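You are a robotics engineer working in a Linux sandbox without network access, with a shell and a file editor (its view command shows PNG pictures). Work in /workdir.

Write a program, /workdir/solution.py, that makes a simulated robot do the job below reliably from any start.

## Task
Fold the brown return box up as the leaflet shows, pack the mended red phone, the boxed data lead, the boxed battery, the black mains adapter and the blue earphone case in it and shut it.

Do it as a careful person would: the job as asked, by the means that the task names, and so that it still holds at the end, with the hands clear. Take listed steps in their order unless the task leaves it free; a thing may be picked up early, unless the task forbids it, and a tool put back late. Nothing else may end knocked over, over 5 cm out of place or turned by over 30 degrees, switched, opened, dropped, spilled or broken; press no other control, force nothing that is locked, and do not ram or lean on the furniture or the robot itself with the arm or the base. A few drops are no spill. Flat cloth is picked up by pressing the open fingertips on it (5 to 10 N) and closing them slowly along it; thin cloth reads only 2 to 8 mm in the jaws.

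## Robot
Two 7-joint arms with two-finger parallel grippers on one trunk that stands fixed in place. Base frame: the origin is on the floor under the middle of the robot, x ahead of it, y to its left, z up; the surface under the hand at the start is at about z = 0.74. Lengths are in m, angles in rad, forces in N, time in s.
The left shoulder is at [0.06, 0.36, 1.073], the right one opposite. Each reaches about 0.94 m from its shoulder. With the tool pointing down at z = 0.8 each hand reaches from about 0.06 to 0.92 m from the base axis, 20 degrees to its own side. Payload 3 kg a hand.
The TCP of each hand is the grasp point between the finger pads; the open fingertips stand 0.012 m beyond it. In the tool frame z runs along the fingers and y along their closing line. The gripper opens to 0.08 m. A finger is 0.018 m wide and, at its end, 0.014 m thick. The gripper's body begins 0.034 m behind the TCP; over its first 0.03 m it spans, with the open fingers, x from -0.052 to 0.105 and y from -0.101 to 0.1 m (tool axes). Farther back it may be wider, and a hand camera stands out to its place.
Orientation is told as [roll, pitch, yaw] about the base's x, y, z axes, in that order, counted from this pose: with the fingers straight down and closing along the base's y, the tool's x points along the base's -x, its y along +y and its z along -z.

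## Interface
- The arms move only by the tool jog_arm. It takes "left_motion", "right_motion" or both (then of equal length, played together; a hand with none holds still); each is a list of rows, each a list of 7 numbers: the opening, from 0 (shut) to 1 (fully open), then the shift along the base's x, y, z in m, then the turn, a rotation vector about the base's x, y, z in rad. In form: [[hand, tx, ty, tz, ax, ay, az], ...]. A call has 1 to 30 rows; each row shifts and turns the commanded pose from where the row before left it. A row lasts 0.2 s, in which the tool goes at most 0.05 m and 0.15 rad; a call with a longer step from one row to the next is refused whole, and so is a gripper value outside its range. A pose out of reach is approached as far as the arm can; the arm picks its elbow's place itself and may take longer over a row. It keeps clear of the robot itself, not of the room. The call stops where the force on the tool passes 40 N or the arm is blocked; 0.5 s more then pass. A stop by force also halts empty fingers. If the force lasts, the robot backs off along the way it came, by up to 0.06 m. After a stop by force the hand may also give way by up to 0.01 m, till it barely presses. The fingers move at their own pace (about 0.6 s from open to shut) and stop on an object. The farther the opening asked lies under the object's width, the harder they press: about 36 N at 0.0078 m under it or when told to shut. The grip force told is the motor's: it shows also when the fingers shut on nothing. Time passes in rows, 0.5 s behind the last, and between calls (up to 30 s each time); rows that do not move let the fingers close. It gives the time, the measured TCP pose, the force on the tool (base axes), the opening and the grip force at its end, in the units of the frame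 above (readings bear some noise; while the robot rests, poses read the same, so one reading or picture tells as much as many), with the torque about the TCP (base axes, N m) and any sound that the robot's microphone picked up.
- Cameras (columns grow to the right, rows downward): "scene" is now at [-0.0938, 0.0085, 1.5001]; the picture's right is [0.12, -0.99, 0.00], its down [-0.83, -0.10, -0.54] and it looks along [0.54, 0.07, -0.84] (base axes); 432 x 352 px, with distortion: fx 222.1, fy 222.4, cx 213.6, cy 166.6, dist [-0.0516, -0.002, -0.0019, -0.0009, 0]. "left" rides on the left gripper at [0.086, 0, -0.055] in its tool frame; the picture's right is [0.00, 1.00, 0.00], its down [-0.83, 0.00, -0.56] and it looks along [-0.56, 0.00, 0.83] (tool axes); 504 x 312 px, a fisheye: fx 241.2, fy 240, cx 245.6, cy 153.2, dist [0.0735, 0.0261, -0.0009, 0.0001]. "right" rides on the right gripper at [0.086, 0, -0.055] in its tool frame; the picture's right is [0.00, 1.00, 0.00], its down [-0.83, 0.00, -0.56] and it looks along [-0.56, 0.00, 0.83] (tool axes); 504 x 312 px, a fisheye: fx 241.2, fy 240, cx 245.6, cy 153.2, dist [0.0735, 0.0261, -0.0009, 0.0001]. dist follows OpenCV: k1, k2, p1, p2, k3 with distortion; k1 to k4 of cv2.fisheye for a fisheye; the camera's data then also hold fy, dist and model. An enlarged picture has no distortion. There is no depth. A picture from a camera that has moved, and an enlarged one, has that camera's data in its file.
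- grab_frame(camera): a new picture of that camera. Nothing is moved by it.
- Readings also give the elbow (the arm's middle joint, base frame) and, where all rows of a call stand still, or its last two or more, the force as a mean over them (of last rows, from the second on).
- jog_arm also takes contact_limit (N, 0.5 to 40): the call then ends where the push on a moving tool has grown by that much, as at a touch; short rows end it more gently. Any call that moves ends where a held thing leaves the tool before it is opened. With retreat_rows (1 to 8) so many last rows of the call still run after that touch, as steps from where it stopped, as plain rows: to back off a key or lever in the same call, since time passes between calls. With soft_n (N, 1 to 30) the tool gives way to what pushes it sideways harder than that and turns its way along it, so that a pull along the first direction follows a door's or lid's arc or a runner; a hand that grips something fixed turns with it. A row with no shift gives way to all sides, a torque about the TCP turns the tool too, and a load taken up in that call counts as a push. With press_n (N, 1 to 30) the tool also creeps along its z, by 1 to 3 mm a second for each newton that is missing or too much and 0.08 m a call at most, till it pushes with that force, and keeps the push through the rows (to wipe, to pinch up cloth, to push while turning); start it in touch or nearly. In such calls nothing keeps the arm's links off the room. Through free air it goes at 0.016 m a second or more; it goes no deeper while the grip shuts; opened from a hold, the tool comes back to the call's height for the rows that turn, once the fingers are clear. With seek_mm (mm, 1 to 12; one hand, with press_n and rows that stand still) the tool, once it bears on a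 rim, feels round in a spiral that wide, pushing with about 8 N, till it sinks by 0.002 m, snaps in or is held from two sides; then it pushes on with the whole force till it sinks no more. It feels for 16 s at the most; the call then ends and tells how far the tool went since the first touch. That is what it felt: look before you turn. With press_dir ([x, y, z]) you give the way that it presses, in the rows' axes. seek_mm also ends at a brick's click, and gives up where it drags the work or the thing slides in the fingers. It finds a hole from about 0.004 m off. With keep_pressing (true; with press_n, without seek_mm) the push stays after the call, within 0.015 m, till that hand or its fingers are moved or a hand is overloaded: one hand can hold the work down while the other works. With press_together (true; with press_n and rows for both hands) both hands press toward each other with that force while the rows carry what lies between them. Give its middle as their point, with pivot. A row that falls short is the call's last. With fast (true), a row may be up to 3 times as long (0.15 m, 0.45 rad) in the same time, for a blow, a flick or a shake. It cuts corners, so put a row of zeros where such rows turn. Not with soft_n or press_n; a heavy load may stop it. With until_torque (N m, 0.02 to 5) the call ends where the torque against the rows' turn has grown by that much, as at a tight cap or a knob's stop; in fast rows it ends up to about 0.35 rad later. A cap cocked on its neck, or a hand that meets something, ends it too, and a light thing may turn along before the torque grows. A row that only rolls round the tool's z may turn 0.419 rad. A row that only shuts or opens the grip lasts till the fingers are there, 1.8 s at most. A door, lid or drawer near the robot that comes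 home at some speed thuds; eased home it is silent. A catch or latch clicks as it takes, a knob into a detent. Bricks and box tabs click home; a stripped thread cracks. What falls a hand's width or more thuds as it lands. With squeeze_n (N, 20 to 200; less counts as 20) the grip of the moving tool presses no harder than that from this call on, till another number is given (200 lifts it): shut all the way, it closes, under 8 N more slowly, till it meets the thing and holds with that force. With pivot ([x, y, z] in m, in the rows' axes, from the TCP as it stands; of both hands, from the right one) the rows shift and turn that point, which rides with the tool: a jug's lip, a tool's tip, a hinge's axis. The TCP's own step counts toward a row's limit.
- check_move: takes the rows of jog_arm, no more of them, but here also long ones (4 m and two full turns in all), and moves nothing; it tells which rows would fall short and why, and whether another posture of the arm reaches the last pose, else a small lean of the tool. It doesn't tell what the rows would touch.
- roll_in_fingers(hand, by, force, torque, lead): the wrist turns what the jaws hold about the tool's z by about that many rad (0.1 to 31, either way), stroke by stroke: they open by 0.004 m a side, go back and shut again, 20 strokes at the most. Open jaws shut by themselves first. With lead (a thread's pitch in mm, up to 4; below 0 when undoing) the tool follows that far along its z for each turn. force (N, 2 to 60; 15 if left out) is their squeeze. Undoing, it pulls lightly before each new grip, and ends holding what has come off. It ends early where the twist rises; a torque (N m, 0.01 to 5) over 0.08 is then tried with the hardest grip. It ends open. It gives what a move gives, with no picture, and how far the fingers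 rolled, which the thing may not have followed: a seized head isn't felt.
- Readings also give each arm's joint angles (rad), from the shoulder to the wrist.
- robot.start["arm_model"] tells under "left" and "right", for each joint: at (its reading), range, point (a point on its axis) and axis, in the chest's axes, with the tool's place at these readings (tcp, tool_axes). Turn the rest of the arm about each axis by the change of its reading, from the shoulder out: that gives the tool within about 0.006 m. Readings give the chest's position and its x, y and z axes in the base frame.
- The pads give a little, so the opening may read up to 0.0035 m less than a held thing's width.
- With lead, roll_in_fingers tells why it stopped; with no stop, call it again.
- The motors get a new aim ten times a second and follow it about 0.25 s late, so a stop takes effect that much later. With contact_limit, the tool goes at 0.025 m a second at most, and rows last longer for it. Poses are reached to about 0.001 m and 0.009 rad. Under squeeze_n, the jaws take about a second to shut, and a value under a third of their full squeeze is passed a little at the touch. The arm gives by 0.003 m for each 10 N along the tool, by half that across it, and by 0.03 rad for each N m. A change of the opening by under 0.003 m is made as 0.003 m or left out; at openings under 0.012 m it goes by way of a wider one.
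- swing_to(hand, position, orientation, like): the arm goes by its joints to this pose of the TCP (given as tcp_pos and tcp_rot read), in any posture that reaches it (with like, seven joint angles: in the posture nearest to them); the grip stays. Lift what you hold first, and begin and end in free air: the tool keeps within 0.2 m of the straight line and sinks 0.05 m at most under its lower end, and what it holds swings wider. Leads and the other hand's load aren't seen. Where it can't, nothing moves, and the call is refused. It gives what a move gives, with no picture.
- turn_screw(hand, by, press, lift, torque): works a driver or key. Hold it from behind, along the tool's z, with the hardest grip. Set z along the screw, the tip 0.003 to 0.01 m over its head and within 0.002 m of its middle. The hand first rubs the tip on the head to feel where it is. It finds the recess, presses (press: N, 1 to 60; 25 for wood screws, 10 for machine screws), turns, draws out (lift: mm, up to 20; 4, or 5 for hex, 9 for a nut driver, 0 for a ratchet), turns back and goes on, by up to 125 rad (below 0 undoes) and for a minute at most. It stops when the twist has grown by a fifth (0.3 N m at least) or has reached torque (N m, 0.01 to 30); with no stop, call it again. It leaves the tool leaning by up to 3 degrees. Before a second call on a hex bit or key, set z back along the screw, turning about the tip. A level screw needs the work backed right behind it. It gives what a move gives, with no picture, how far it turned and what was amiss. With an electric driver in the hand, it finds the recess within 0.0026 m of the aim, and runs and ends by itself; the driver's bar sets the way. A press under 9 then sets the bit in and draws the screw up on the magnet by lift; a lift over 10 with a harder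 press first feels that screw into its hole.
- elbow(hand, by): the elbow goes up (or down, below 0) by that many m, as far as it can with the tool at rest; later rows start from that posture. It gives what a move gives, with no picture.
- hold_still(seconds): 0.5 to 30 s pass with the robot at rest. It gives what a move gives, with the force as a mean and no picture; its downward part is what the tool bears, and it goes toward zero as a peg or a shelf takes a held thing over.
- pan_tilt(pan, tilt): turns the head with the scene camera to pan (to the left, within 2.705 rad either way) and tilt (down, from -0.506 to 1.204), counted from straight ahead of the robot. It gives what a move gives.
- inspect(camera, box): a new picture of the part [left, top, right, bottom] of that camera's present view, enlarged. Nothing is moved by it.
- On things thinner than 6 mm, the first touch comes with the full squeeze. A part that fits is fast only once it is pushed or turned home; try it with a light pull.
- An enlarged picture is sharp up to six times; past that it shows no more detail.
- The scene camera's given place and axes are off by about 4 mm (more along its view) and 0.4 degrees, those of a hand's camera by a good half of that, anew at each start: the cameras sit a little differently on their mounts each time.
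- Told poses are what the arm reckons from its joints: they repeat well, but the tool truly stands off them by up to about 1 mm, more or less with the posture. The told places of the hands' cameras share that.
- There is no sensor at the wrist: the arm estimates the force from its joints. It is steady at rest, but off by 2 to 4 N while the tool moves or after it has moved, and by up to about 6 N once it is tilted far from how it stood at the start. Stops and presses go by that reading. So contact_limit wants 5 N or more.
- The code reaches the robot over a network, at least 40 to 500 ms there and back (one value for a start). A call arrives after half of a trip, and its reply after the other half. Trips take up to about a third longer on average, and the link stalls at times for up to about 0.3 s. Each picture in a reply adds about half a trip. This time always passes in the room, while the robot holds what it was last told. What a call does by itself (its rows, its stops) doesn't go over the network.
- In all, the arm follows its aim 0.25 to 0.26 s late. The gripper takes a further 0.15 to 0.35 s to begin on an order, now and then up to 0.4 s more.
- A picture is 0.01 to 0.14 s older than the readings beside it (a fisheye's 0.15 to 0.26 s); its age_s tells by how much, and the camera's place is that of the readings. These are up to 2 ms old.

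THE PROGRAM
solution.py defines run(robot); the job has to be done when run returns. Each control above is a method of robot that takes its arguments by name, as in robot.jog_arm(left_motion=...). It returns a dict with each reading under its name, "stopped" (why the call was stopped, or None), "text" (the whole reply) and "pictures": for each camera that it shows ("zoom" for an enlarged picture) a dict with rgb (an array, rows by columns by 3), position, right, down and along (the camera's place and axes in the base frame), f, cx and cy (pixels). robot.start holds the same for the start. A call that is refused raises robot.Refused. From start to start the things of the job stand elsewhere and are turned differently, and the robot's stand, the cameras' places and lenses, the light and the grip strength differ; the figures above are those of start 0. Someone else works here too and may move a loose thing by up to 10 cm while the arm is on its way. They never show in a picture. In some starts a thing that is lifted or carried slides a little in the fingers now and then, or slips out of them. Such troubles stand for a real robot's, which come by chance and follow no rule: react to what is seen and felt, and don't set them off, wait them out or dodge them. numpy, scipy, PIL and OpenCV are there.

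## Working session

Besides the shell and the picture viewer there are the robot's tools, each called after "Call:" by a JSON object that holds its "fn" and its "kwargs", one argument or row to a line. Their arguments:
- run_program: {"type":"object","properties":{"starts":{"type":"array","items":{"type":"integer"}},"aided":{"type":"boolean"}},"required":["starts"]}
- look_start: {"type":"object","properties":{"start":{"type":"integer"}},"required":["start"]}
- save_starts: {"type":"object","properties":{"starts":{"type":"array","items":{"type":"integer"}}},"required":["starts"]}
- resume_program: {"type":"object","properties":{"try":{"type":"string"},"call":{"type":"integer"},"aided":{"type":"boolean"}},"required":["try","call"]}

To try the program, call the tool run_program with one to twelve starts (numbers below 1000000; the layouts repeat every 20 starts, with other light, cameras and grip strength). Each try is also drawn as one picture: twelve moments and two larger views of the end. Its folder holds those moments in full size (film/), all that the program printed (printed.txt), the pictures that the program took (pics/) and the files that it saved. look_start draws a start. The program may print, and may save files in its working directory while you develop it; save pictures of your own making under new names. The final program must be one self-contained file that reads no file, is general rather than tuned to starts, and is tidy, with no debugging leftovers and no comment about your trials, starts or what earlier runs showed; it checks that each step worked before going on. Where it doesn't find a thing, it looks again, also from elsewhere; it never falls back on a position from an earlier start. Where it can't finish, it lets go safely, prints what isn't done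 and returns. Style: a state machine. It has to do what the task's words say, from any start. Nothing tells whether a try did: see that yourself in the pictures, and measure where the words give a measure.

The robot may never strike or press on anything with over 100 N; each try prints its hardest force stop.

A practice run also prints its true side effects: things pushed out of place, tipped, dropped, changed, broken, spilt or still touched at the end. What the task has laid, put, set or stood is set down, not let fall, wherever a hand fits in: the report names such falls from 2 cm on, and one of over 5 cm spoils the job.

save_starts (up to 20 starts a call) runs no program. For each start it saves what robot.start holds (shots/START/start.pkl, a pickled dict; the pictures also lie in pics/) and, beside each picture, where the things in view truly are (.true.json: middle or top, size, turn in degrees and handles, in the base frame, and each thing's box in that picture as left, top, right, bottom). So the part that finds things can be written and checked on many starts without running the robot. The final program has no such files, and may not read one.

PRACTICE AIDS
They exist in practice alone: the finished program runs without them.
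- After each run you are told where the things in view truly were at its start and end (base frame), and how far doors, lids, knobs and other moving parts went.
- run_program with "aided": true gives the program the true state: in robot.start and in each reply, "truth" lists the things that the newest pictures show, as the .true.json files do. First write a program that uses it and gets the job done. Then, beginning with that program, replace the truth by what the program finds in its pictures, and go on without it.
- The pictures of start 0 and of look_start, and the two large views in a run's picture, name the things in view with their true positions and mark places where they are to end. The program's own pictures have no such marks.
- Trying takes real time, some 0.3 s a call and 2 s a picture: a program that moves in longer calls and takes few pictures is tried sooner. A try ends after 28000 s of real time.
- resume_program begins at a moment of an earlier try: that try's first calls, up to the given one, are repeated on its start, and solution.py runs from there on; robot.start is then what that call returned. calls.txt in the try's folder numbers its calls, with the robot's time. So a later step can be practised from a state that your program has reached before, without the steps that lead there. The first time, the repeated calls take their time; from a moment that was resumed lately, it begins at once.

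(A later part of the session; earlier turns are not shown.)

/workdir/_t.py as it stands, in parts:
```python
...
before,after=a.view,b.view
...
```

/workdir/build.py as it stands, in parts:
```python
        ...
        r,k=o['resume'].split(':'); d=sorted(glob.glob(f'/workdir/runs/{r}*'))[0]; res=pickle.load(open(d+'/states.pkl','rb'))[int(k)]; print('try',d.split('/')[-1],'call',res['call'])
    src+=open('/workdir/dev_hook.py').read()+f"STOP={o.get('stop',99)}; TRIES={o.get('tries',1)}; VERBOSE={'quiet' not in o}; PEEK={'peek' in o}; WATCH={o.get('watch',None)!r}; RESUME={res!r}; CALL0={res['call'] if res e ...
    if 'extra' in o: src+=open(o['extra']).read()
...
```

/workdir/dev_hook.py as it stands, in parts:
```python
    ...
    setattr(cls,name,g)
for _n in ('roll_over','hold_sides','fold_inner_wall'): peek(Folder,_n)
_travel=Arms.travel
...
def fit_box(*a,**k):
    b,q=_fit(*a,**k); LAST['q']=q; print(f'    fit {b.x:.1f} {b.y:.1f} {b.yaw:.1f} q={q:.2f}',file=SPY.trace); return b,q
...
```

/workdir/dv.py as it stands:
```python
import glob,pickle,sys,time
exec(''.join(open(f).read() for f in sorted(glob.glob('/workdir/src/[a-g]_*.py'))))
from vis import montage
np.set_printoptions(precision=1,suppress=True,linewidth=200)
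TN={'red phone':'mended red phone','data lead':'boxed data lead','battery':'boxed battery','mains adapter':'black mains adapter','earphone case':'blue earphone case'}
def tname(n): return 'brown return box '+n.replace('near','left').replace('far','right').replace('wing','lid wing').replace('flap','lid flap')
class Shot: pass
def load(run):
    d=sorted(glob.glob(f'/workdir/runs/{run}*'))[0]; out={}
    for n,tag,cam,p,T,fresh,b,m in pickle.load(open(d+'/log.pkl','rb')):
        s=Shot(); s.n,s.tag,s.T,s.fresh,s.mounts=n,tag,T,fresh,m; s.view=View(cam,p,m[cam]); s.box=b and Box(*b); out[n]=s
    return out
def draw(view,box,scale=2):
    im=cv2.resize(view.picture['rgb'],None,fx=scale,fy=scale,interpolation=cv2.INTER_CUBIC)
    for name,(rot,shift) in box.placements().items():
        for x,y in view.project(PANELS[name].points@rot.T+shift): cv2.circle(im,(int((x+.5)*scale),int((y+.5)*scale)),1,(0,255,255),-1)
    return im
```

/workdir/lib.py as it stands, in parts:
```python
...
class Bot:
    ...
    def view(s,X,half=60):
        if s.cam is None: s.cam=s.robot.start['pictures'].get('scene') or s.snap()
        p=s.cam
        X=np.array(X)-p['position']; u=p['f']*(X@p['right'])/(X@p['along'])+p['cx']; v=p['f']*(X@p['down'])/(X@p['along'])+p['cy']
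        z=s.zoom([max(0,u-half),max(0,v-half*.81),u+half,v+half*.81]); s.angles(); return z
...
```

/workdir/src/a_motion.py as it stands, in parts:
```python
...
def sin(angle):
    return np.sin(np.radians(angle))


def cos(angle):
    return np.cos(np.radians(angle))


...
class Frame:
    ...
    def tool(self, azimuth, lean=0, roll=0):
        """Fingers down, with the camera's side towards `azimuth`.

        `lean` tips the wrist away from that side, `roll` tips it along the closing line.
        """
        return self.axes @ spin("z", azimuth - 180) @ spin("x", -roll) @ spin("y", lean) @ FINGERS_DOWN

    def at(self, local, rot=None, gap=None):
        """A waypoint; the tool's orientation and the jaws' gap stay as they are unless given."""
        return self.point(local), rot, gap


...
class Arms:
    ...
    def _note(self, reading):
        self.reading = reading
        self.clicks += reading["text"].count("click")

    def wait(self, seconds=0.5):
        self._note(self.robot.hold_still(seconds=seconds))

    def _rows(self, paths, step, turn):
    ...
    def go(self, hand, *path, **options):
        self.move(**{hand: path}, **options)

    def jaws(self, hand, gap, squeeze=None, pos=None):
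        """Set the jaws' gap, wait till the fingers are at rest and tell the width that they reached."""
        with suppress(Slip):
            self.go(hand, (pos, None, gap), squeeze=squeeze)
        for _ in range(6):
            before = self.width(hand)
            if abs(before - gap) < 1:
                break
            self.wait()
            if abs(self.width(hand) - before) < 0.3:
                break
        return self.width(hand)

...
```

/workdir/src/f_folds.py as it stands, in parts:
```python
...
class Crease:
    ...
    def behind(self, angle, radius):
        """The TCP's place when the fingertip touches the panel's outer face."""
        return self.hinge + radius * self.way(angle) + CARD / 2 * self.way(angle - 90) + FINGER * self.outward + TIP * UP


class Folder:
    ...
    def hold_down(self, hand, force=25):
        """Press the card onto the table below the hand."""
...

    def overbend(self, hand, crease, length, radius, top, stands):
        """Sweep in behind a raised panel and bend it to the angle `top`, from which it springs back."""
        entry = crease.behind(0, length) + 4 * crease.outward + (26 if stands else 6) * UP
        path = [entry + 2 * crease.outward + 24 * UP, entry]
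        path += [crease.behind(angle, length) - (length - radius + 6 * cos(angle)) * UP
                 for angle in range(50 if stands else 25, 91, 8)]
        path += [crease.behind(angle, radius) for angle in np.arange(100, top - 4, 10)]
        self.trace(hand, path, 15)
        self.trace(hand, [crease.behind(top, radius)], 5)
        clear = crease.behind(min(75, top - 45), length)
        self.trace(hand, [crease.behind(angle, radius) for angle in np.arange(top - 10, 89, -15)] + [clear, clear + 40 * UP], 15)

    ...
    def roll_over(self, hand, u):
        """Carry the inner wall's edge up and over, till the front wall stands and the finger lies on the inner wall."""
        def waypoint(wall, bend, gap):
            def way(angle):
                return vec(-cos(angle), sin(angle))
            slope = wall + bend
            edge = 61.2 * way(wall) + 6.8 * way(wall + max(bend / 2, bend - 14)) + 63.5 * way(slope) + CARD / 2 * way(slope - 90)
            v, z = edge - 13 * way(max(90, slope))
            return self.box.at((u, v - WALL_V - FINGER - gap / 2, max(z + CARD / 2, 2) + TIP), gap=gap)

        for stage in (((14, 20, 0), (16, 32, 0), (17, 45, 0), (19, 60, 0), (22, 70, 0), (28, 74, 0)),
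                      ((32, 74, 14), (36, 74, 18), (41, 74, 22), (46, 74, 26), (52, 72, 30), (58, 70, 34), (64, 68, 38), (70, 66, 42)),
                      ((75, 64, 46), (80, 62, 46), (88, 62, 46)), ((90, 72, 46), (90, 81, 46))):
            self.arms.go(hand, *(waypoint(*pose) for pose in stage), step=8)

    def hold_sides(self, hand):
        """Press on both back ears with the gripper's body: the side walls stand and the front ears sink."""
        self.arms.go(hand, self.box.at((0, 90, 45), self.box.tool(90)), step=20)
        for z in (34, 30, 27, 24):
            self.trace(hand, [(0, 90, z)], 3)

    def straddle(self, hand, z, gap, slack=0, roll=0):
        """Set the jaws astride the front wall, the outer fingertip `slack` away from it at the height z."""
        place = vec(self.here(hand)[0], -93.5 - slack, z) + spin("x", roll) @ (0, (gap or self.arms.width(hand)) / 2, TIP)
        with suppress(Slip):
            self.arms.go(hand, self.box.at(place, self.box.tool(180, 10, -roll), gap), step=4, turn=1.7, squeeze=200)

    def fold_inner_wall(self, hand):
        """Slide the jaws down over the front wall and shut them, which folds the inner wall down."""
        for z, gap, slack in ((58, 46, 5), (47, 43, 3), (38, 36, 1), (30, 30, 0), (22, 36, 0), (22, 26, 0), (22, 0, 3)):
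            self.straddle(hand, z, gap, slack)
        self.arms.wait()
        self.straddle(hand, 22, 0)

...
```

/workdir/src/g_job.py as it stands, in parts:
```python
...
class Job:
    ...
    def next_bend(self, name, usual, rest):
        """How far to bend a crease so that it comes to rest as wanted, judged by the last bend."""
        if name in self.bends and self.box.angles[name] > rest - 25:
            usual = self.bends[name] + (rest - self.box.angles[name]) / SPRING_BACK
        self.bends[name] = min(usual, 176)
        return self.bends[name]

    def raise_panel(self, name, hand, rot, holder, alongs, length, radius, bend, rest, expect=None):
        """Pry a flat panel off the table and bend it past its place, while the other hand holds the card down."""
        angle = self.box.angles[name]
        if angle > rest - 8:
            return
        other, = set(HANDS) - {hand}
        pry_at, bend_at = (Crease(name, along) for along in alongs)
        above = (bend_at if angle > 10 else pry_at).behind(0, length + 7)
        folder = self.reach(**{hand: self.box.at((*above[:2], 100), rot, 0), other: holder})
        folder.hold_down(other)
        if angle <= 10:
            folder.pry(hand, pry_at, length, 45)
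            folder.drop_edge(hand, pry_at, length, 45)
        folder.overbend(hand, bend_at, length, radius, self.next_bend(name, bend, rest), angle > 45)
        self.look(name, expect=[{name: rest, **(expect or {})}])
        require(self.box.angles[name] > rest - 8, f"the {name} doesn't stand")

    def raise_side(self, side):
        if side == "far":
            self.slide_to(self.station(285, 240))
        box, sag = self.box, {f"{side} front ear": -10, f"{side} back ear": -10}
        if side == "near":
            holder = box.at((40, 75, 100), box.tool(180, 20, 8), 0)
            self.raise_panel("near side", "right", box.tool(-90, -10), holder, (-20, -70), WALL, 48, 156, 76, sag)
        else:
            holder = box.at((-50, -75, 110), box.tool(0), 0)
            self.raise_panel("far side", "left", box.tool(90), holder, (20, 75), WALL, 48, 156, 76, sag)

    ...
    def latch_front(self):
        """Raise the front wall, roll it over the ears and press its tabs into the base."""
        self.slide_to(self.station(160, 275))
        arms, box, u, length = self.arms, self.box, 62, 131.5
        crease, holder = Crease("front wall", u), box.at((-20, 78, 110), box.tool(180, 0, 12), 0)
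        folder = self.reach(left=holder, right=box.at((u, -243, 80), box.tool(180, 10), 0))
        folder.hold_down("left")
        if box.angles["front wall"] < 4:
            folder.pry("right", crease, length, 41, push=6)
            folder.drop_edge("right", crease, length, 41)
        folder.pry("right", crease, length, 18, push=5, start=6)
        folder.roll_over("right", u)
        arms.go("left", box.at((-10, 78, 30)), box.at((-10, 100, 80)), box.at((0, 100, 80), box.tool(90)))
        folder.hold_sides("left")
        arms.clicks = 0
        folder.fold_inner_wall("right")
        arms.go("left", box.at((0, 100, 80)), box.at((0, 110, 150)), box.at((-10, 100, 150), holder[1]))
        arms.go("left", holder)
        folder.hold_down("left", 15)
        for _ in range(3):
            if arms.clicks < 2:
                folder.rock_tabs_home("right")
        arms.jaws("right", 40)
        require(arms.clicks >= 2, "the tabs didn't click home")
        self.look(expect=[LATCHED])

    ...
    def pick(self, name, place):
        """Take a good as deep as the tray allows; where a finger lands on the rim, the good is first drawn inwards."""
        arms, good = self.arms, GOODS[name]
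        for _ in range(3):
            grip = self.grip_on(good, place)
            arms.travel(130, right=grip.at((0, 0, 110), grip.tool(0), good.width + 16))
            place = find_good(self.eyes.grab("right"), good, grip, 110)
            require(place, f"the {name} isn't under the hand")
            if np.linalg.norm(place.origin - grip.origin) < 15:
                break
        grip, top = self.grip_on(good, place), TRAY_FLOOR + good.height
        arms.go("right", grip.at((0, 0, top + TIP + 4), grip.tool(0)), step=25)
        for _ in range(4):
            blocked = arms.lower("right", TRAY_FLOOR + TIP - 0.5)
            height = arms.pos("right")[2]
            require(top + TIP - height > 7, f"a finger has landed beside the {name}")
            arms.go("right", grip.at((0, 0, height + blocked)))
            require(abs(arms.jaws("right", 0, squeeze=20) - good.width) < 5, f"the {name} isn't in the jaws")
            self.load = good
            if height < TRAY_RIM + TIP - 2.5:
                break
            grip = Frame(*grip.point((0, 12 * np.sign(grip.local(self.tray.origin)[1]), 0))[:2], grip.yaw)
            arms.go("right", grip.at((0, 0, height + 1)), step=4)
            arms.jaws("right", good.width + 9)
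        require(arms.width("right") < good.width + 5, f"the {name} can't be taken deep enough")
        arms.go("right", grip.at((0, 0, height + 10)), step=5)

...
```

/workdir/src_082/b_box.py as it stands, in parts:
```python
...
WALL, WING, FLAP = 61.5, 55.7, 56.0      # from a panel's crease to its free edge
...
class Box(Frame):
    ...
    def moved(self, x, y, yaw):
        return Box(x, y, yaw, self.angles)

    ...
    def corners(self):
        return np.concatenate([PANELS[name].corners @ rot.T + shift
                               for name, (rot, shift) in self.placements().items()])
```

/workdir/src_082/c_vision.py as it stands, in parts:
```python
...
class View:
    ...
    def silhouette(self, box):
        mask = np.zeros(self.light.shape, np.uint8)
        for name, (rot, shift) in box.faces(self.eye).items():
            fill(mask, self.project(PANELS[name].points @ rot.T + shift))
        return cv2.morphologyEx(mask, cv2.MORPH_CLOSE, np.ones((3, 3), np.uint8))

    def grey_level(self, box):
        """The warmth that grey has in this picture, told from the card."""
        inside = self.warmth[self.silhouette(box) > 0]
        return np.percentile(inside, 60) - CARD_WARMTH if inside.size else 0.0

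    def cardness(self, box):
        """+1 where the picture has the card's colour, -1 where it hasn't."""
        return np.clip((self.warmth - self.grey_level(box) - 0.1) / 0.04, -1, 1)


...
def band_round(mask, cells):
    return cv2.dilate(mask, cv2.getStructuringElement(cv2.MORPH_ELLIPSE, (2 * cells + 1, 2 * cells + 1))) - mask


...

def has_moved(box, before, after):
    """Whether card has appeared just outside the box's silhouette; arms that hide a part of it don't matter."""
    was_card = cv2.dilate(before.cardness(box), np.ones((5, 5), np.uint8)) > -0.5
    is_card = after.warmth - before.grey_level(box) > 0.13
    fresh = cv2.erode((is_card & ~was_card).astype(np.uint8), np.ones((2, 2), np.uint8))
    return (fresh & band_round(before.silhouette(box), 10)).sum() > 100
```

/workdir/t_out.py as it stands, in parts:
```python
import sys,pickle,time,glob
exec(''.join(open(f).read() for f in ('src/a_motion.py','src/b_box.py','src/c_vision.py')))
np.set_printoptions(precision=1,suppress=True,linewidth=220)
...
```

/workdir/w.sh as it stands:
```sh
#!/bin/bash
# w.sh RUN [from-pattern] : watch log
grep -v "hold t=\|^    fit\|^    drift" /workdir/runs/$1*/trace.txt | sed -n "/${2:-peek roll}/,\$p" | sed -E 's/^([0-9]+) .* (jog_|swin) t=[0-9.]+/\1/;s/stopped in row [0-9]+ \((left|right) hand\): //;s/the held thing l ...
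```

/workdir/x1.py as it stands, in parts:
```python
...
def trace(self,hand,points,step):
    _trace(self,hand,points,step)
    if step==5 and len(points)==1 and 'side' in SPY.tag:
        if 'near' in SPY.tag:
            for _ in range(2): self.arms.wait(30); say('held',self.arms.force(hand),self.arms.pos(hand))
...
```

View /workdir/v/m.png

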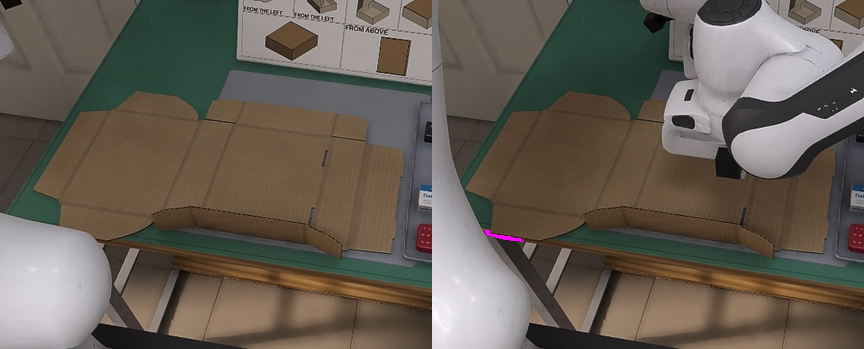

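```bash
cd /workdir; cat > t_moved.py <<'E'
from dv import *
import re
rng=np.random.default_rng(0)
def still(box,view):
    refit,share=fit_box([view],box,reaches=(6,3)); return share,np.abs(refit.corners()-box.corners()).max()
R=[]
for run in ['082_start1','082_start5','082_start7','069_start12','069_start18','084']:
    L=load(run); ns=sorted(L); d=sorted(glob.glob(f'/workdir/runs/{run}*'))[0]
    looks={int(m[1]) for m in re.finditer(r'look@(\d+)',open(d+'/trace.txt').read())}
    for a,b in zip(ns,ns[1:]):
        if a in looks and b not in looks and b-a<=4 and L[b].view.camera=='scene' and not L[b].tag.startswith('pack'):
            box=L[b].box; row=[still(box,L[b].view)]
            for dist in (6,15,40,90):
                t=rng.uniform(0,360); row.append(still(box.moved(box.x+dist*cos(t),box.y+dist*sin(t),box.yaw),L[b].view))
            print(run[-7:],b,L[b].tag[:18].ljust(18),*[f'{q:.2f}/{e:4.1f}' for q,e in row])
E
python3 t_moved.py | awk 'NR%2==1 || 1' | head -80
```

```text
_start1 25 raise the near sid 0.57/ 0.1 0.57/ 4.6 0.57/14.6 0.56/38.9 0.01/31.0
_start1 51 raise the far side 0.73/ 0.1 0.73/ 5.4 0.74/12.6 0.18/21.1 0.03/23.8
_start1 61 raise the far side 0.75/ 0.3 0.76/ 5.7 0.75/13.8 0.29/15.6 0.10/ 2.1
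_start1 86 turn in the far ba 0.77/ 0.1 0.76/ 4.7 0.76/14.3 0.32/16.8 0.03/28.4
_start1 109 turn in the far fr 0.75/ 0.2 0.75/ 4.5 0.77/14.5 0.33/15.0 0.08/20.6
_start1 132 turn in the near b 0.59/ 0.2 0.59/ 6.1 0.58/10.7 0.15/17.5 0.03/24.4
_start1 142 turn in the near b 0.61/ 0.1 0.61/ 4.7 0.61/11.1 0.17/33.3 0.06/79.0
_start1 165 turn in the near f 0.61/ 0.2 0.62/ 5.3 0.62/12.0 0.45/31.5 0.12/16.1
_start1 189 roll the front wal 0.78/ 0.2 0.78/ 4.4 0.77/14.6 0.16/14.9 0.14/41.3
_start1 290 roll the front wal 0.52/ 0.2 0.52/ 5.8 0.52/11.8 0.36/35.9 0.05/24.6
_start1 300 roll the front wal 0.52/ 0.2 0.53/ 5.4 0.53/13.4 0.06/32.1 0.07/28.5
_start1 325 roll the front wal 0.51/ 0.1 0.52/ 4.5 0.52/11.9 0.33/30.4 0.08/13.5
_start5 27 raise the near sid 0.53/ 0.2 0.53/ 5.2 0.52/12.7 0.00/ 8.3 0.13/21.0
_start5 53 raise the far side 0.68/ 0.1 0.69/ 4.2 0.69/13.7 0.19/18.8 0.02/25.4
_start5 63 raise the far side 0.75/ 0.2 0.75/ 5.6 0.75/14.1 0.45/34.0 0.00/ 9.0
_start5 90 turn in the far ba 0.73/ 0.1 0.72/ 4.9 0.72/13.7 0.05/29.4 0.11/ 4.3
_start5 113 turn in the far fr 0.72/ 0.3 0.73/ 6.0 0.74/12.7 0.39/19.6 0.01/24.4
_start5 135 turn in the near b 0.41/ 0.6 0.41/ 5.0 0.39/11.9 0.00/ 0.0 0.00/ 0.0
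_start5 147 turn in the near b 0.58/ 0.2 0.59/ 5.5 0.58/14.5 0.13/ 3.5 0.06/27.2
_start5 171 turn in the near f 0.60/ 0.5 0.60/ 4.2 0.59/15.1 0.06/16.7 0.04/13.7
_start5 194 roll the front wal 0.77/ 0.3 0.76/ 5.9 0.77/14.6 0.19/ 8.8 0.33/21.3
_start5 291 roll the front wal 0.57/ 0.3 0.57/ 5.3 0.56/14.5 0.23/11.0 0.04/24.6
_start5 301 roll the front wal 0.49/ 0.2 0.49/ 4.6 0.48/14.5 0.06/24.4 0.06/75.6
_start5 328 roll the front wal 0.49/ 0.4 0.49/ 6.3 0.49/11.2 0.08/23.9 0.04/20.2
_start7 25 raise the near sid 0.57/ 0.1 0.58/ 4.9 0.57/14.4 0.25/24.1 0.17/13.9
_start7 52 raise the far side 0.76/ 0.1 0.76/ 6.0 0.76/14.8 0.34/17.9 0.04/29.0
_start7 62 raise the far side 0.81/ 0.1 0.81/ 6.0 0.81/14.3 0.18/14.9 0.02/26.2
_start7 88 turn in the far ba 0.79/ 0.1 0.79/ 5.8 0.78/14.6 0.02/19.8 0.09/14.6
_start7 111 turn in the far fr 0.85/ 0.3 0.84/ 5.7 0.84/14.7 0.41/17.1 0.12/ 7.4
_start7 134 turn in the near b 0.74/ 0.5 0.75/ 5.7 0.75/13.7 0.32/22.9 0.00/ 0.0
_start7 144 turn in the near b 0.58/ 0.2 0.58/ 4.8 0.60/13.5 0.09/27.3 0.05/ 8.3
_start7 168 turn in the near f 0.60/ 0.5 0.60/ 6.4 0.60/15.1 0.03/ 9.9 0.24/19.4
_start7 191 roll the front wal 0.78/ 0.2 0.77/ 4.3 0.76/14.4 0.16/22.1 0.05/16.9
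_start7 256 roll the front wal 0.55/ 0.2 0.55/ 5.5 0.55/13.5 0.28/13.8 0.07/18.3
_start7 269 roll the front wal 0.55/ 0.4 0.55/ 5.3 0.55/10.6 0.13/25.9 0.08/19.6
start12 27 raise the near sid 0.06/ 5.0 0.06/11.2 0.07/16.1 0.01/50.7 0.00/ 0.0
start12 55 raise the far side 0.64/ 0.1 0.64/ 5.0 0.64/12.6 0.18/19.5 0.02/19.9
start12 66 raise the far side 0.72/ 0.2 0.72/ 5.2 0.72/12.8 0.72/39.9 0.20/16.0
start12 91 turn in the far ba 0.68/ 0.2 0.68/ 5.5 0.69/12.1 0.36/24.9 0.05/19.2
start12 114 turn in the far fr 0.69/ 0.3 0.68/ 5.8 0.69/10.8 0.07/10.8 0.01/17.1
start12 135 turn in the near b 0.53/ 0.4 0.55/ 4.5 0.54/13.4 0.27/ 8.0 0.04/14.4
start12 146 turn in the near b 0.58/ 0.2 0.58/ 6.1 0.58/13.6 0.33/31.2 0.02/55.6
start12 167 turn in the near f 0.62/ 0.4 0.61/ 4.6 0.63/14.8 0.28/32.6 0.04/15.1
start12 188 roll the front wal 0.80/ 0.1 0.80/ 5.6 0.79/13.6 0.06/22.2 0.04/18.2
start12 266 crease the far win 0.86/ 0.2 0.86/ 5.3 0.86/14.1 0.05/24.6 0.16/10.7
start12 277 crease the far win 0.52/ 1.1 0.52/ 5.7 0.53/13.8 0.00/ 6.1 0.01/22.2
start12 305 crease the near wi 0.78/ 1.0 0.78/ 6.9 0.76/12.2 0.01/ 1.8 0.08/22.4
start12 316 crease the near wi 0.07/ 1.1 0.07/ 5.9 0.07/13.4 0.02/10.2 0.18/13.4
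start12 347 crease the near wi 0.08/14.2 0.08/ 6.9 0.08/ 7.2 0.05/16.7 0.17/ 6.9
start12 359 crease the flap    0.76/ 1.1 0.78/ 6.2 0.82/14.8 0.76/39.6 0.03/22.7
start12 385 raise the back wal 0.78/ 0.4 0.78/ 5.7 0.77/13.7 0.59/33.2 0.03/33.8
start12 590 shut the lid       0.85/ 1.1 0.85/ 6.0 0.88/12.4 0.82/36.9 0.02/14.3
start18 25 raise the near sid 0.70/ 0.3 0.70/ 6.3 0.69/14.9 0.38/34.2 0.15/14.5
start18 52 raise the far side 0.81/ 0.2 0.81/ 5.7 0.82/14.6 0.76/33.0 0.05/ 5.0
start18 63 raise the far side 0.79/ 0.3 0.79/ 4.3 0.80/14.9 0.04/19.1 0.21/16.5
start18 89 turn in the far ba 0.78/ 0.2 0.77/ 5.1 0.78/10.6 0.66/35.5 0.00/ 0.0
start18 110 turn in the far fr 0.82/ 0.3 0.82/ 4.3 0.82/11.0 0.23/22.0 0.06/20.0
start18 131 turn in the near b 0.68/ 0.2 0.69/ 5.3 0.68/13.4 0.30/16.7 0.20/24.5
start18 142 turn in the near b 0.58/ 0.2 0.59/ 6.1 0.58/14.3 0.05/40.2 0.09/18.6
start18 163 turn in the near f 0.56/ 0.4 0.56/ 6.1 0.56/13.6 0.18/22.8 0.04/ 7.9
start18 184 roll the front wal 0.78/ 0.3 0.78/ 5.5 0.78/14.6 0.37/12.9 0.22/11.3
start18 258 crease the far win 0.80/ 0.9 0.80/ 6.0 0.81/11.7 0.10/22.9 0.05/17.5
start18 269 crease the far win 0.58/ 1.1 0.59/ 6.1 0.55/13.2 0.05/24.2 0.03/24.8
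start18 294 crease the near wi 0.20/ 1.6 0.19/ 6.9 0.13/ 6.1 0.06/12.4 0.00/ 0.0
start18 319 crease the flap    0.76/ 1.6 0.76/ 5.9 0.78/13.5 0.32/11.0 0.13/26.8
start18 348 raise the back wal 0.71/ 1.1 0.72/ 5.9 0.69/12.2 0.37/13.0 0.27/15.1
start18 547 shut the lid       0.86/ 1.0 0.89/ 5.0 0.90/13.4 0.32/35.2 0.02/27.1
084 29 raise the near sid 0.56/ 0.1 0.56/ 5.1 0.56/14.7 0.55/39.7 0.18/37.5
084 58 raise the far side 0.72/ 0.2 0.72/ 4.7 0.73/14.2 0.26/12.9 0.02/19.4
084 68 raise the far side 0.73/ 0.4 0.73/ 5.0 0.74/13.1 0.20/31.3 0.10/14.5
```

```bash
cd /workdir; python3 - <<'E'
p='src/c_vision.py'; s=open(p).read()
a=s.index("def has_moved"); 
s=s[:a]+'''def has_moved(box, before, after):
    """Whether the box has left its place; where the arms hide most of its outline, card just outside of it tells."""
    refit, share = fit_box([after], box, reaches=(6, 3))
    if share > 0.35:
        return np.abs(refit.corners() - box.corners()).max() > 3.5
    was_card = cv2.dilate(before.cardness(box), np.ones((5, 5), np.uint8)) > -0.5
    is_card = after.warmth - before.grey_level(box) > 0.13
    fresh = cv2.erode((is_card & ~was_card).astype(np.uint8), np.ones((2, 2), np.uint8))
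    return (fresh & band_round(before.silhouette(box), 10)).sum() > 100
'''
open(p,'w').write(s)
p='src/f_folds.py'; s=open(p).read()
s=s.replace('''    def overbend(self, hand, crease, length, radius, top, stands):
        """Sweep in behind a raised panel and bend it to the angle `top`, from which it springs back."""''','''    def overbend(self, hand, crease, length, radius, top, stands, seconds):
        """Sweep in behind a raised panel and hold it at the angle `top`; the longer, the less it springs back."""''')
s=s.replace('''        self.trace(hand, [crease.behind(top, radius)], 5)
''','''        self.trace(hand, [crease.behind(top, radius)], 5)
        self.arms.wait(seconds)
''')
a=s.index("    def hold_sides"); b=s.index("    def straddle")
s=s[:a]+s[b:]
s=s.replace("((90, 72, 46), (90, 81, 46))","((88, 72, 46), (88, 81, 46))")
open(p,'w').write(s)
p='src/g_job.py'; s=open(p).read()
s=s.replace('''        arms.go("left", box.at((-10, 78, 30)), box.at((-10, 100, 80)), box.at((0, 100, 80), box.tool(90)))
        folder.hold_sides("left")
''','')
s=s.replace('''        arms.go("left", box.at((0, 100, 80)), box.at((0, 110, 150)), box.at((-10, 100, 150), holder[1]))
        arms.go("left", holder)
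        folder.hold_down("left", 15)
''','')
s=s.replace("radius, bend, rest, expect=None):","radius, bend, rest, seconds=0.5, expect=None):")
s=s.replace("self.next_bend(name, bend, rest), angle > 45)","self.next_bend(name, bend, rest), angle > 45, seconds)")
s=s.replace('(-20, -70), WALL, 48, 156, 76, sag)','(-20, -70), WALL, 48, 156, 86, 15, sag)')
s=s.replace('(20, 75), WALL, 48, 156, 76, sag)','(20, 75), WALL, 48, 156, 86, 30, sag)')
s=s.replace('ear": -10, f"{side} back ear": -10}','ear": -15, f"{side} back ear": -15}')
open(p,'w').write(s)
p='dev_hook.py'; s=open(p).read()
s=s.replace("'hold_sides',","")
open(p,'w').write(s)
E
./build.py dev stop=8 peek watch=roll resume=082_start1:1
```

```text
try 082_start1 call 22
```

Call:
{"fn": "resume_program", "kwargs": {
  "try": "082_start1",
  "call": 22,
  "aided": true
}}

```text
start 1: the program ran to its end; ended at 494 s after 261 calls; force stops 0; side effects: none; picture: runs/085_start1/film.png
truly, at the start (base frame, m): brown return box middle [0.523, 0.237, 0.741], turned 20.0 degrees; mended red phone middle [0.376, -0.093, 0.752], turned -90.0 degrees; brown return box inside top [0.522, 0.239, 0.743], turned 20.0 degrees; boxed data lead middle [0.451, -0.075, 0.752], turned -90.0 degrees; boxed battery middle [0.525, -0.113, 0.752], turned -90.0 degrees; black mains adapter middle [0.596, -0.069, 0.754], turned -90.0 degrees; blue earphone case middle [0.646, -0.131, 0.753], turned -90.0 degrees; brown return box front wall middle [0.565, 0.122, 0.741], turned to -0.0 degrees (shut 90.0, open 0.0); brown return box wall top middle [0.577, 0.091, 0.741], turned to -0.0 degrees (shut 90.0, open 0.0); brown return box right side middle [0.656, 0.286, 0.741], turned to 0.0 degrees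 (shut 90.0, open 0.0); brown return box back wall middle [0.481, 0.352, 0.741], turned to -0.0 degrees (shut 90.0, open 0.0); brown return box left side middle [0.389, 0.188, 0.741], turned to 0.0 degrees (shut 90.0, open 0.0); brown return box inner wall middle [0.588, 0.059, 0.741], turned to -0.0 degrees (shut 90.0, open 0.0); brown return box right front ear middle [0.697, 0.176, 0.741], turned to -0.0 degrees (shut 90.0, open 0.0); brown return box left front ear middle [0.43, 0.078, 0.741], turned to -0.0 degrees (shut 90.0, open 0.0); brown return box right back ear middle [0.616, 0.397, 0.741], turned to 0.0 degrees (shut 90.0, open 0.0)
truly, at the end (base frame, m): brown return box middle [0.518, 0.251, 0.742], turned 0.0 degrees; mended red phone middle [0.376, -0.093, 0.752], turned -90.0 degrees; brown return box inside top [0.518, 0.253, 0.743], turned 0.0 degrees; boxed data lead middle [0.451, -0.075, 0.752], turned -90.0 degrees; boxed battery middle [0.525, -0.113, 0.752], turned -90.0 degrees; black mains adapter middle [0.596, -0.069, 0.754], turned -90.0 degrees; blue earphone case middle [0.646, -0.131, 0.753], turned -90.0 degrees; brown return box left lid wing middle [0.385, 0.493, 0.742], turned to 0.0 degrees (shut 90.0, open 0.0); brown return box lid flap middle [0.515, 0.603, 0.742], turned to 0.0 degrees (shut 90.0, open 0.0); brown return box lid middle [0.516, 0.491, 0.741], turned to 0.0 degrees (shut 90.0, open 0.0); white charging lead middle [0.617, -0.458, 0.742]; brown return box left back ear middle [0.435, 0.336, 0.772], turned to 95.1 degrees (shut 90.0, open 0.0); black charging lead middle [0.617, -0.334, 0.742]; brown return box back wall middle [0.517, 0.374, 0.741], turned to -0.0 degrees (shut 90.0, open 0.0); brown return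 box right lid wing middle [0.647, 0.496, 0.742], turned to 0.2 degrees (shut 90.0, open 0.0); brown return box right back ear middle [0.6, 0.336, 0.773], turned to 97.5 degrees (shut 90.0, open 0.0)
truly, parts that move: brown return box front wall turns from 90 (shut) to 0 (open) degrees: -0 at the start, -0 to 90.5 on the way, 89.6 at the end; brown return box wall top turns from 90 (shut) to 0 (open) degrees: -0 at the start, -1.3 to 98.3 on the way, 82.7 at the end; brown return box right side turns from 90 (shut) to 0 (open) degrees: 0 at the start, 0 to 147 on the way, 89 at the end; brown return box back wall turns from 90 (shut) to 0 (open) degrees: -0 at the start, -1.4 to 0.8 on the way, -0 at the end; brown return box left side turns from 90 (shut) to 0 (open) degrees: 0 at the start, 0 to 149.9 on the way, 89.9 at the end; brown return box inner wall turns from 90 (shut) to 0 (open) degrees: -0 at the start, -0.9 to 104.4 on the way, 96.6 at the end; brown return box right front ear turns from 90 (shut) to 0 (open) degrees: -0 at the start, -27.9 to 172 on the way, 89.6 at the end; brown return box left front ear turns from 90 (shut) to 0 (open) degrees: -0 at the start, -40.4 to 171.7 on the way, 86.9 at the end
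  look@26 (523,237,20.1) err 0.4 0.2 0.0 q=0.93
1 raise the near side @26
  look@54 (525,238,20.4) err 0.7 -0.5 0.1 q=0.93
2 raise the far side @54
  look@64 (452,213,0.0) err -0.1 -0.1 0.0 q=0.91
  look@91 (451,213,0.3) err 0.2 0.4 0.1 q=0.90
3 turn in the far back ear @91
  look@115 (451,213,0.3) err 1.1 0.1 0.1 q=0.89 rbe=96/98
4 turn in the far front ear @115
  look@139 (451,213,0.3) err 0.9 0.1 0.2 q=0.90
5 turn in the near back ear @139
  look@149 (516,248,0.2) err 0.7 0.1 0.1 q=0.97
  look@174 (516,248,0.2) err 0.6 -0.2 0.0 q=0.95 lbe=94/95
6 turn in the near front ear @174
  look@195 (515,248,0.3) err 0.1 -0.1 0.1 q=0.96
7 roll the front wall over @195
  look@283 (519,251,0.8) err 1.4 0.4 0.4 q=0.97
end state 8/18 calls 283 clock 493.1 real 565
```

```bash
cd /workdir; ./w.sh 085
```

```text
  peek roll_over fw=88.7 iw=12.3 ls=85.7 rfe=97.6 rs=85.2 wt=65.0 box 0.9 1.1 0.4
234 r[62.9 -73.3 75.4] F[2. 2.4 5.4] w46.5 | fw=86.0 iw=16.5 ls=87.4 rfe=96.7 rs=87.9 wt=81.3 box 0.9 1.1 0.4
236 r[63. -72.8 64.9] F[0.4 1.5 8.9] w43.4 | fw=88.1 iw=20.1 ls=89.1 rfe=96.9 rs=91.3 wt=90.1 box 0.9 1.1 0.4
238 r[63.5 -75.3 56.9] F[-0.3 2.7 4.7] w36.7 | fw=89.2 iw=33.7 ls=89.9 rfe=91.7 rs=91.1 wt=96.4 box 0.9 1.1 0.4
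240 r[63.3 -77. 47.7] F[3.7 0.7 6.5] w30.1 | fw=90.4 iw=44.2 ls=90.0 rfe=91.6 rs=91.1 wt=98.3 box 0.9 1.1 0.4
242 r[63. -77. 47.2] F[1.4 1.9 0.7] w30.4 SLIP | fw=90.4 iw=44.5 ls=90.0 rfe=91.5 rs=91.1 wt=97.7 box -0.1 1.1 -0.3
244 r[64.8 -80.1 46.] F[0.2 1.5 1.5] w19.6 SLIP | fw=90.1 iw=57.3 ls=90.0 rfe=91.5 rs=90.9 wt=96.5 box 1.0 3.1 0.4
246 r[65.5 -81.8 46.1] F[-4.9 1.4 20.5] w17.5 | fw=89.4 iw=71.8 ls=90.0 rfe=90.4 rs=89.3 wt=91.1 box 2.0 3.1 0.4
249 r[65.6 -81.6 46.2] F[-5.7 -3.8 21.6] w17.1 | fw=89.8 iw=74.2 ls=90.0 rfe=90.4 rs=89.2 wt=89.0 box 2.0 3.1 0.4
  peek fold_inner_wall fw=89.8 iw=74.3 ls=90.0 rfe=90.4 rs=89.2 wt=88.9 box 2.0 3.1 0.4
252 r[65.8 -82.8 46.1] F[-2.5 -0.4 21.1] w15.7 | fw=89.0 iw=80.4 ls=90.0 rfe=89.5 rs=89.1 wt=85.4 box 2.0 3.1 0.4
254 r[65.9 -84.2 46.5] F[-4.9 -1.1 20.] w13.6 | fw=89.1 iw=90.8 ls=90.0 rfe=89.6 rs=89.1 wt=78.4 box 2.0 3.1 0.4
256 r[66. -85.1 46.3] F[-5.3 4.8 17.9] w12.9 | fw=89.2 iw=96.7 ls=90.0 rfe=89.6 rs=89.1 wt=74.7 box 2.0 3.1 0.4
258 r[66.1 -83.1 46.] F[-1.9 3.3 20.5] w12.6 | fw=90.4 iw=99.6 ls=90.0 rfe=90.0 rs=88.5 wt=72.1 box 2.0 3.1 0.4
260 r[66.2 -83. 45.8] F[-4.8 -6.6 21.4] w12.9 | fw=90.5 iw=102.2 ls=89.9 rfe=91.3 rs=88.5 wt=70.8 box 2.0 3.1 0.4
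262 r[66.6 -83.7 44.8] F[-3.3 -8. 23.9] w10.5 | fw=90.4 iw=104.3 ls=90.0 rfe=90.0 rs=88.5 wt=75.9 box 2.0 4.1 0.4
264 r[66.6 -84.8 44.1] F[2.9 8.7 15.3] w9.5 | fw=89.7 iw=104.1 ls=89.9 rfe=89.6 rs=88.6 wt=76.1 box 2.0 4.1 -0.3
266 r[66.4 -85.5 44.1] F[4.1 11.6 15.1] w10.1 | fw=89.7 iw=104.1 ls=89.9 rfe=89.6 rs=88.6 wt=76.1 box 3.0 3.1 0.4
268 r[66.3 -86.1 43.8] F[6. 10.6 14.4] w10.9 | fw=89.7 iw=104.2 ls=89.9 rfe=89.6 rs=88.6 wt=76.1 box 3.0 3.1 -0.3
270 r[66.2 -85.6 43.3] F[2. 1.4 14.7] w9.5 heard: click, click | fw=89.7 iw=98.9 ls=89.9 rfe=89.6 rs=88.7 wt=81.5 box 3.0 3.1 0.4
272 r[66.2 -84.9 43.2] F[1.8 2. 16.9] w9.5 | fw=90.4 iw=97.5 ls=89.9 rfe=90.0 rs=88.9 wt=82.9 box 3.0 3.1 0.4
274 r[66.3 -84.8 42.9] F[-0.3 0. 17.6] w10.5 | fw=90.4 iw=96.7 ls=89.9 rfe=90.0 rs=89.0 wt=83.7 box 3.0 3.1 0.4
276 r[66.8 -84. 44.3] F[2. -1. 2.] w39.9 | fw=89.6 iw=96.6 ls=89.9 rfe=89.6 rs=89.0 wt=82.7 box 3.0 3.1 -0.3
278 l[-93.8 312.4 269.8] F[0. 0.2 -0.2] w0.0 r[-68. -687.3 269.1] F[2.7 1.5 -0.9] w39.9 | l=0.0 lf=0.0 llw=0.0 rlw=0.2 box 3.0 3.1 0.1
280 l[-93.5 312.6 269.9] F[0.1 0.9 -0.3] w0.0 r[-68.1 -686.8 269.5] F[2.3 0.5 -0.4] w39.9
281 r[-67.8 -688.1 270.7] F[2.6 -0.5 -0.8] w39.9 | l=0.0 lf=0.0 llw=0.0 rlw=0.2 box 3.0 3.1 0.1
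  look@283 (519,251,0.8) err 1.4 0.4 0.4 q=0.97
```

```bash
cd /workdir; python3 - <<'E'
p='src/a_motion.py'; s=open(p).read()
s=s.replace('''        self._note(self.robot.hold_still(seconds=seconds))
''','''        parts = int(np.ceil(seconds / 30))
        for _ in range(parts):
            self._note(self.robot.hold_still(seconds=seconds / parts))
''')
open(p,'w').write(s)
p='src/f_folds.py'; s=open(p).read()
s=s.replace('''        with suppress(Slip):
            self.arms.go(hand, self.box.at(place, self.box.tool(180, 10, -roll), gap), step=4, turn=1.7, squeeze=200)
''','''        for _ in range(4):
            with suppress(Slip):      # card that gives way in the jaws reads as a slip
                return self.arms.go(hand, self.box.at(place, self.box.tool(180, 10, -roll), gap), step=4, turn=1.7, squeeze=200)
''')
s=s.replace("((75, 64, 46), (80, 62, 46), (88, 62, 46)), ((88, 72, 46), (88, 81, 46))","((75, 64, 46), (80, 62, 50), (88, 62, 53)), ((88, 72, 53), (88, 81, 53))")
s=s.replace("((58, 46, 5), (47, 43, 3), (38, 36, 1), (30, 30, 0),","((58, 53, 9), (47, 47, 5), (38, 38, 1.5), (30, 30, 0),")
open(p,'w').write(s)
p='src/g_job.py'; s=open(p).read()
s=s.replace('48, 156, 86, 15, sag)','48, 155, 87, 60, sag)').replace('48, 156, 86, 30, sag)','48, 156, 87, 60, sag)')
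open(p,'w').write(s)
E
./build.py dev quiet peek tries=3
```

```text
(no output)
```

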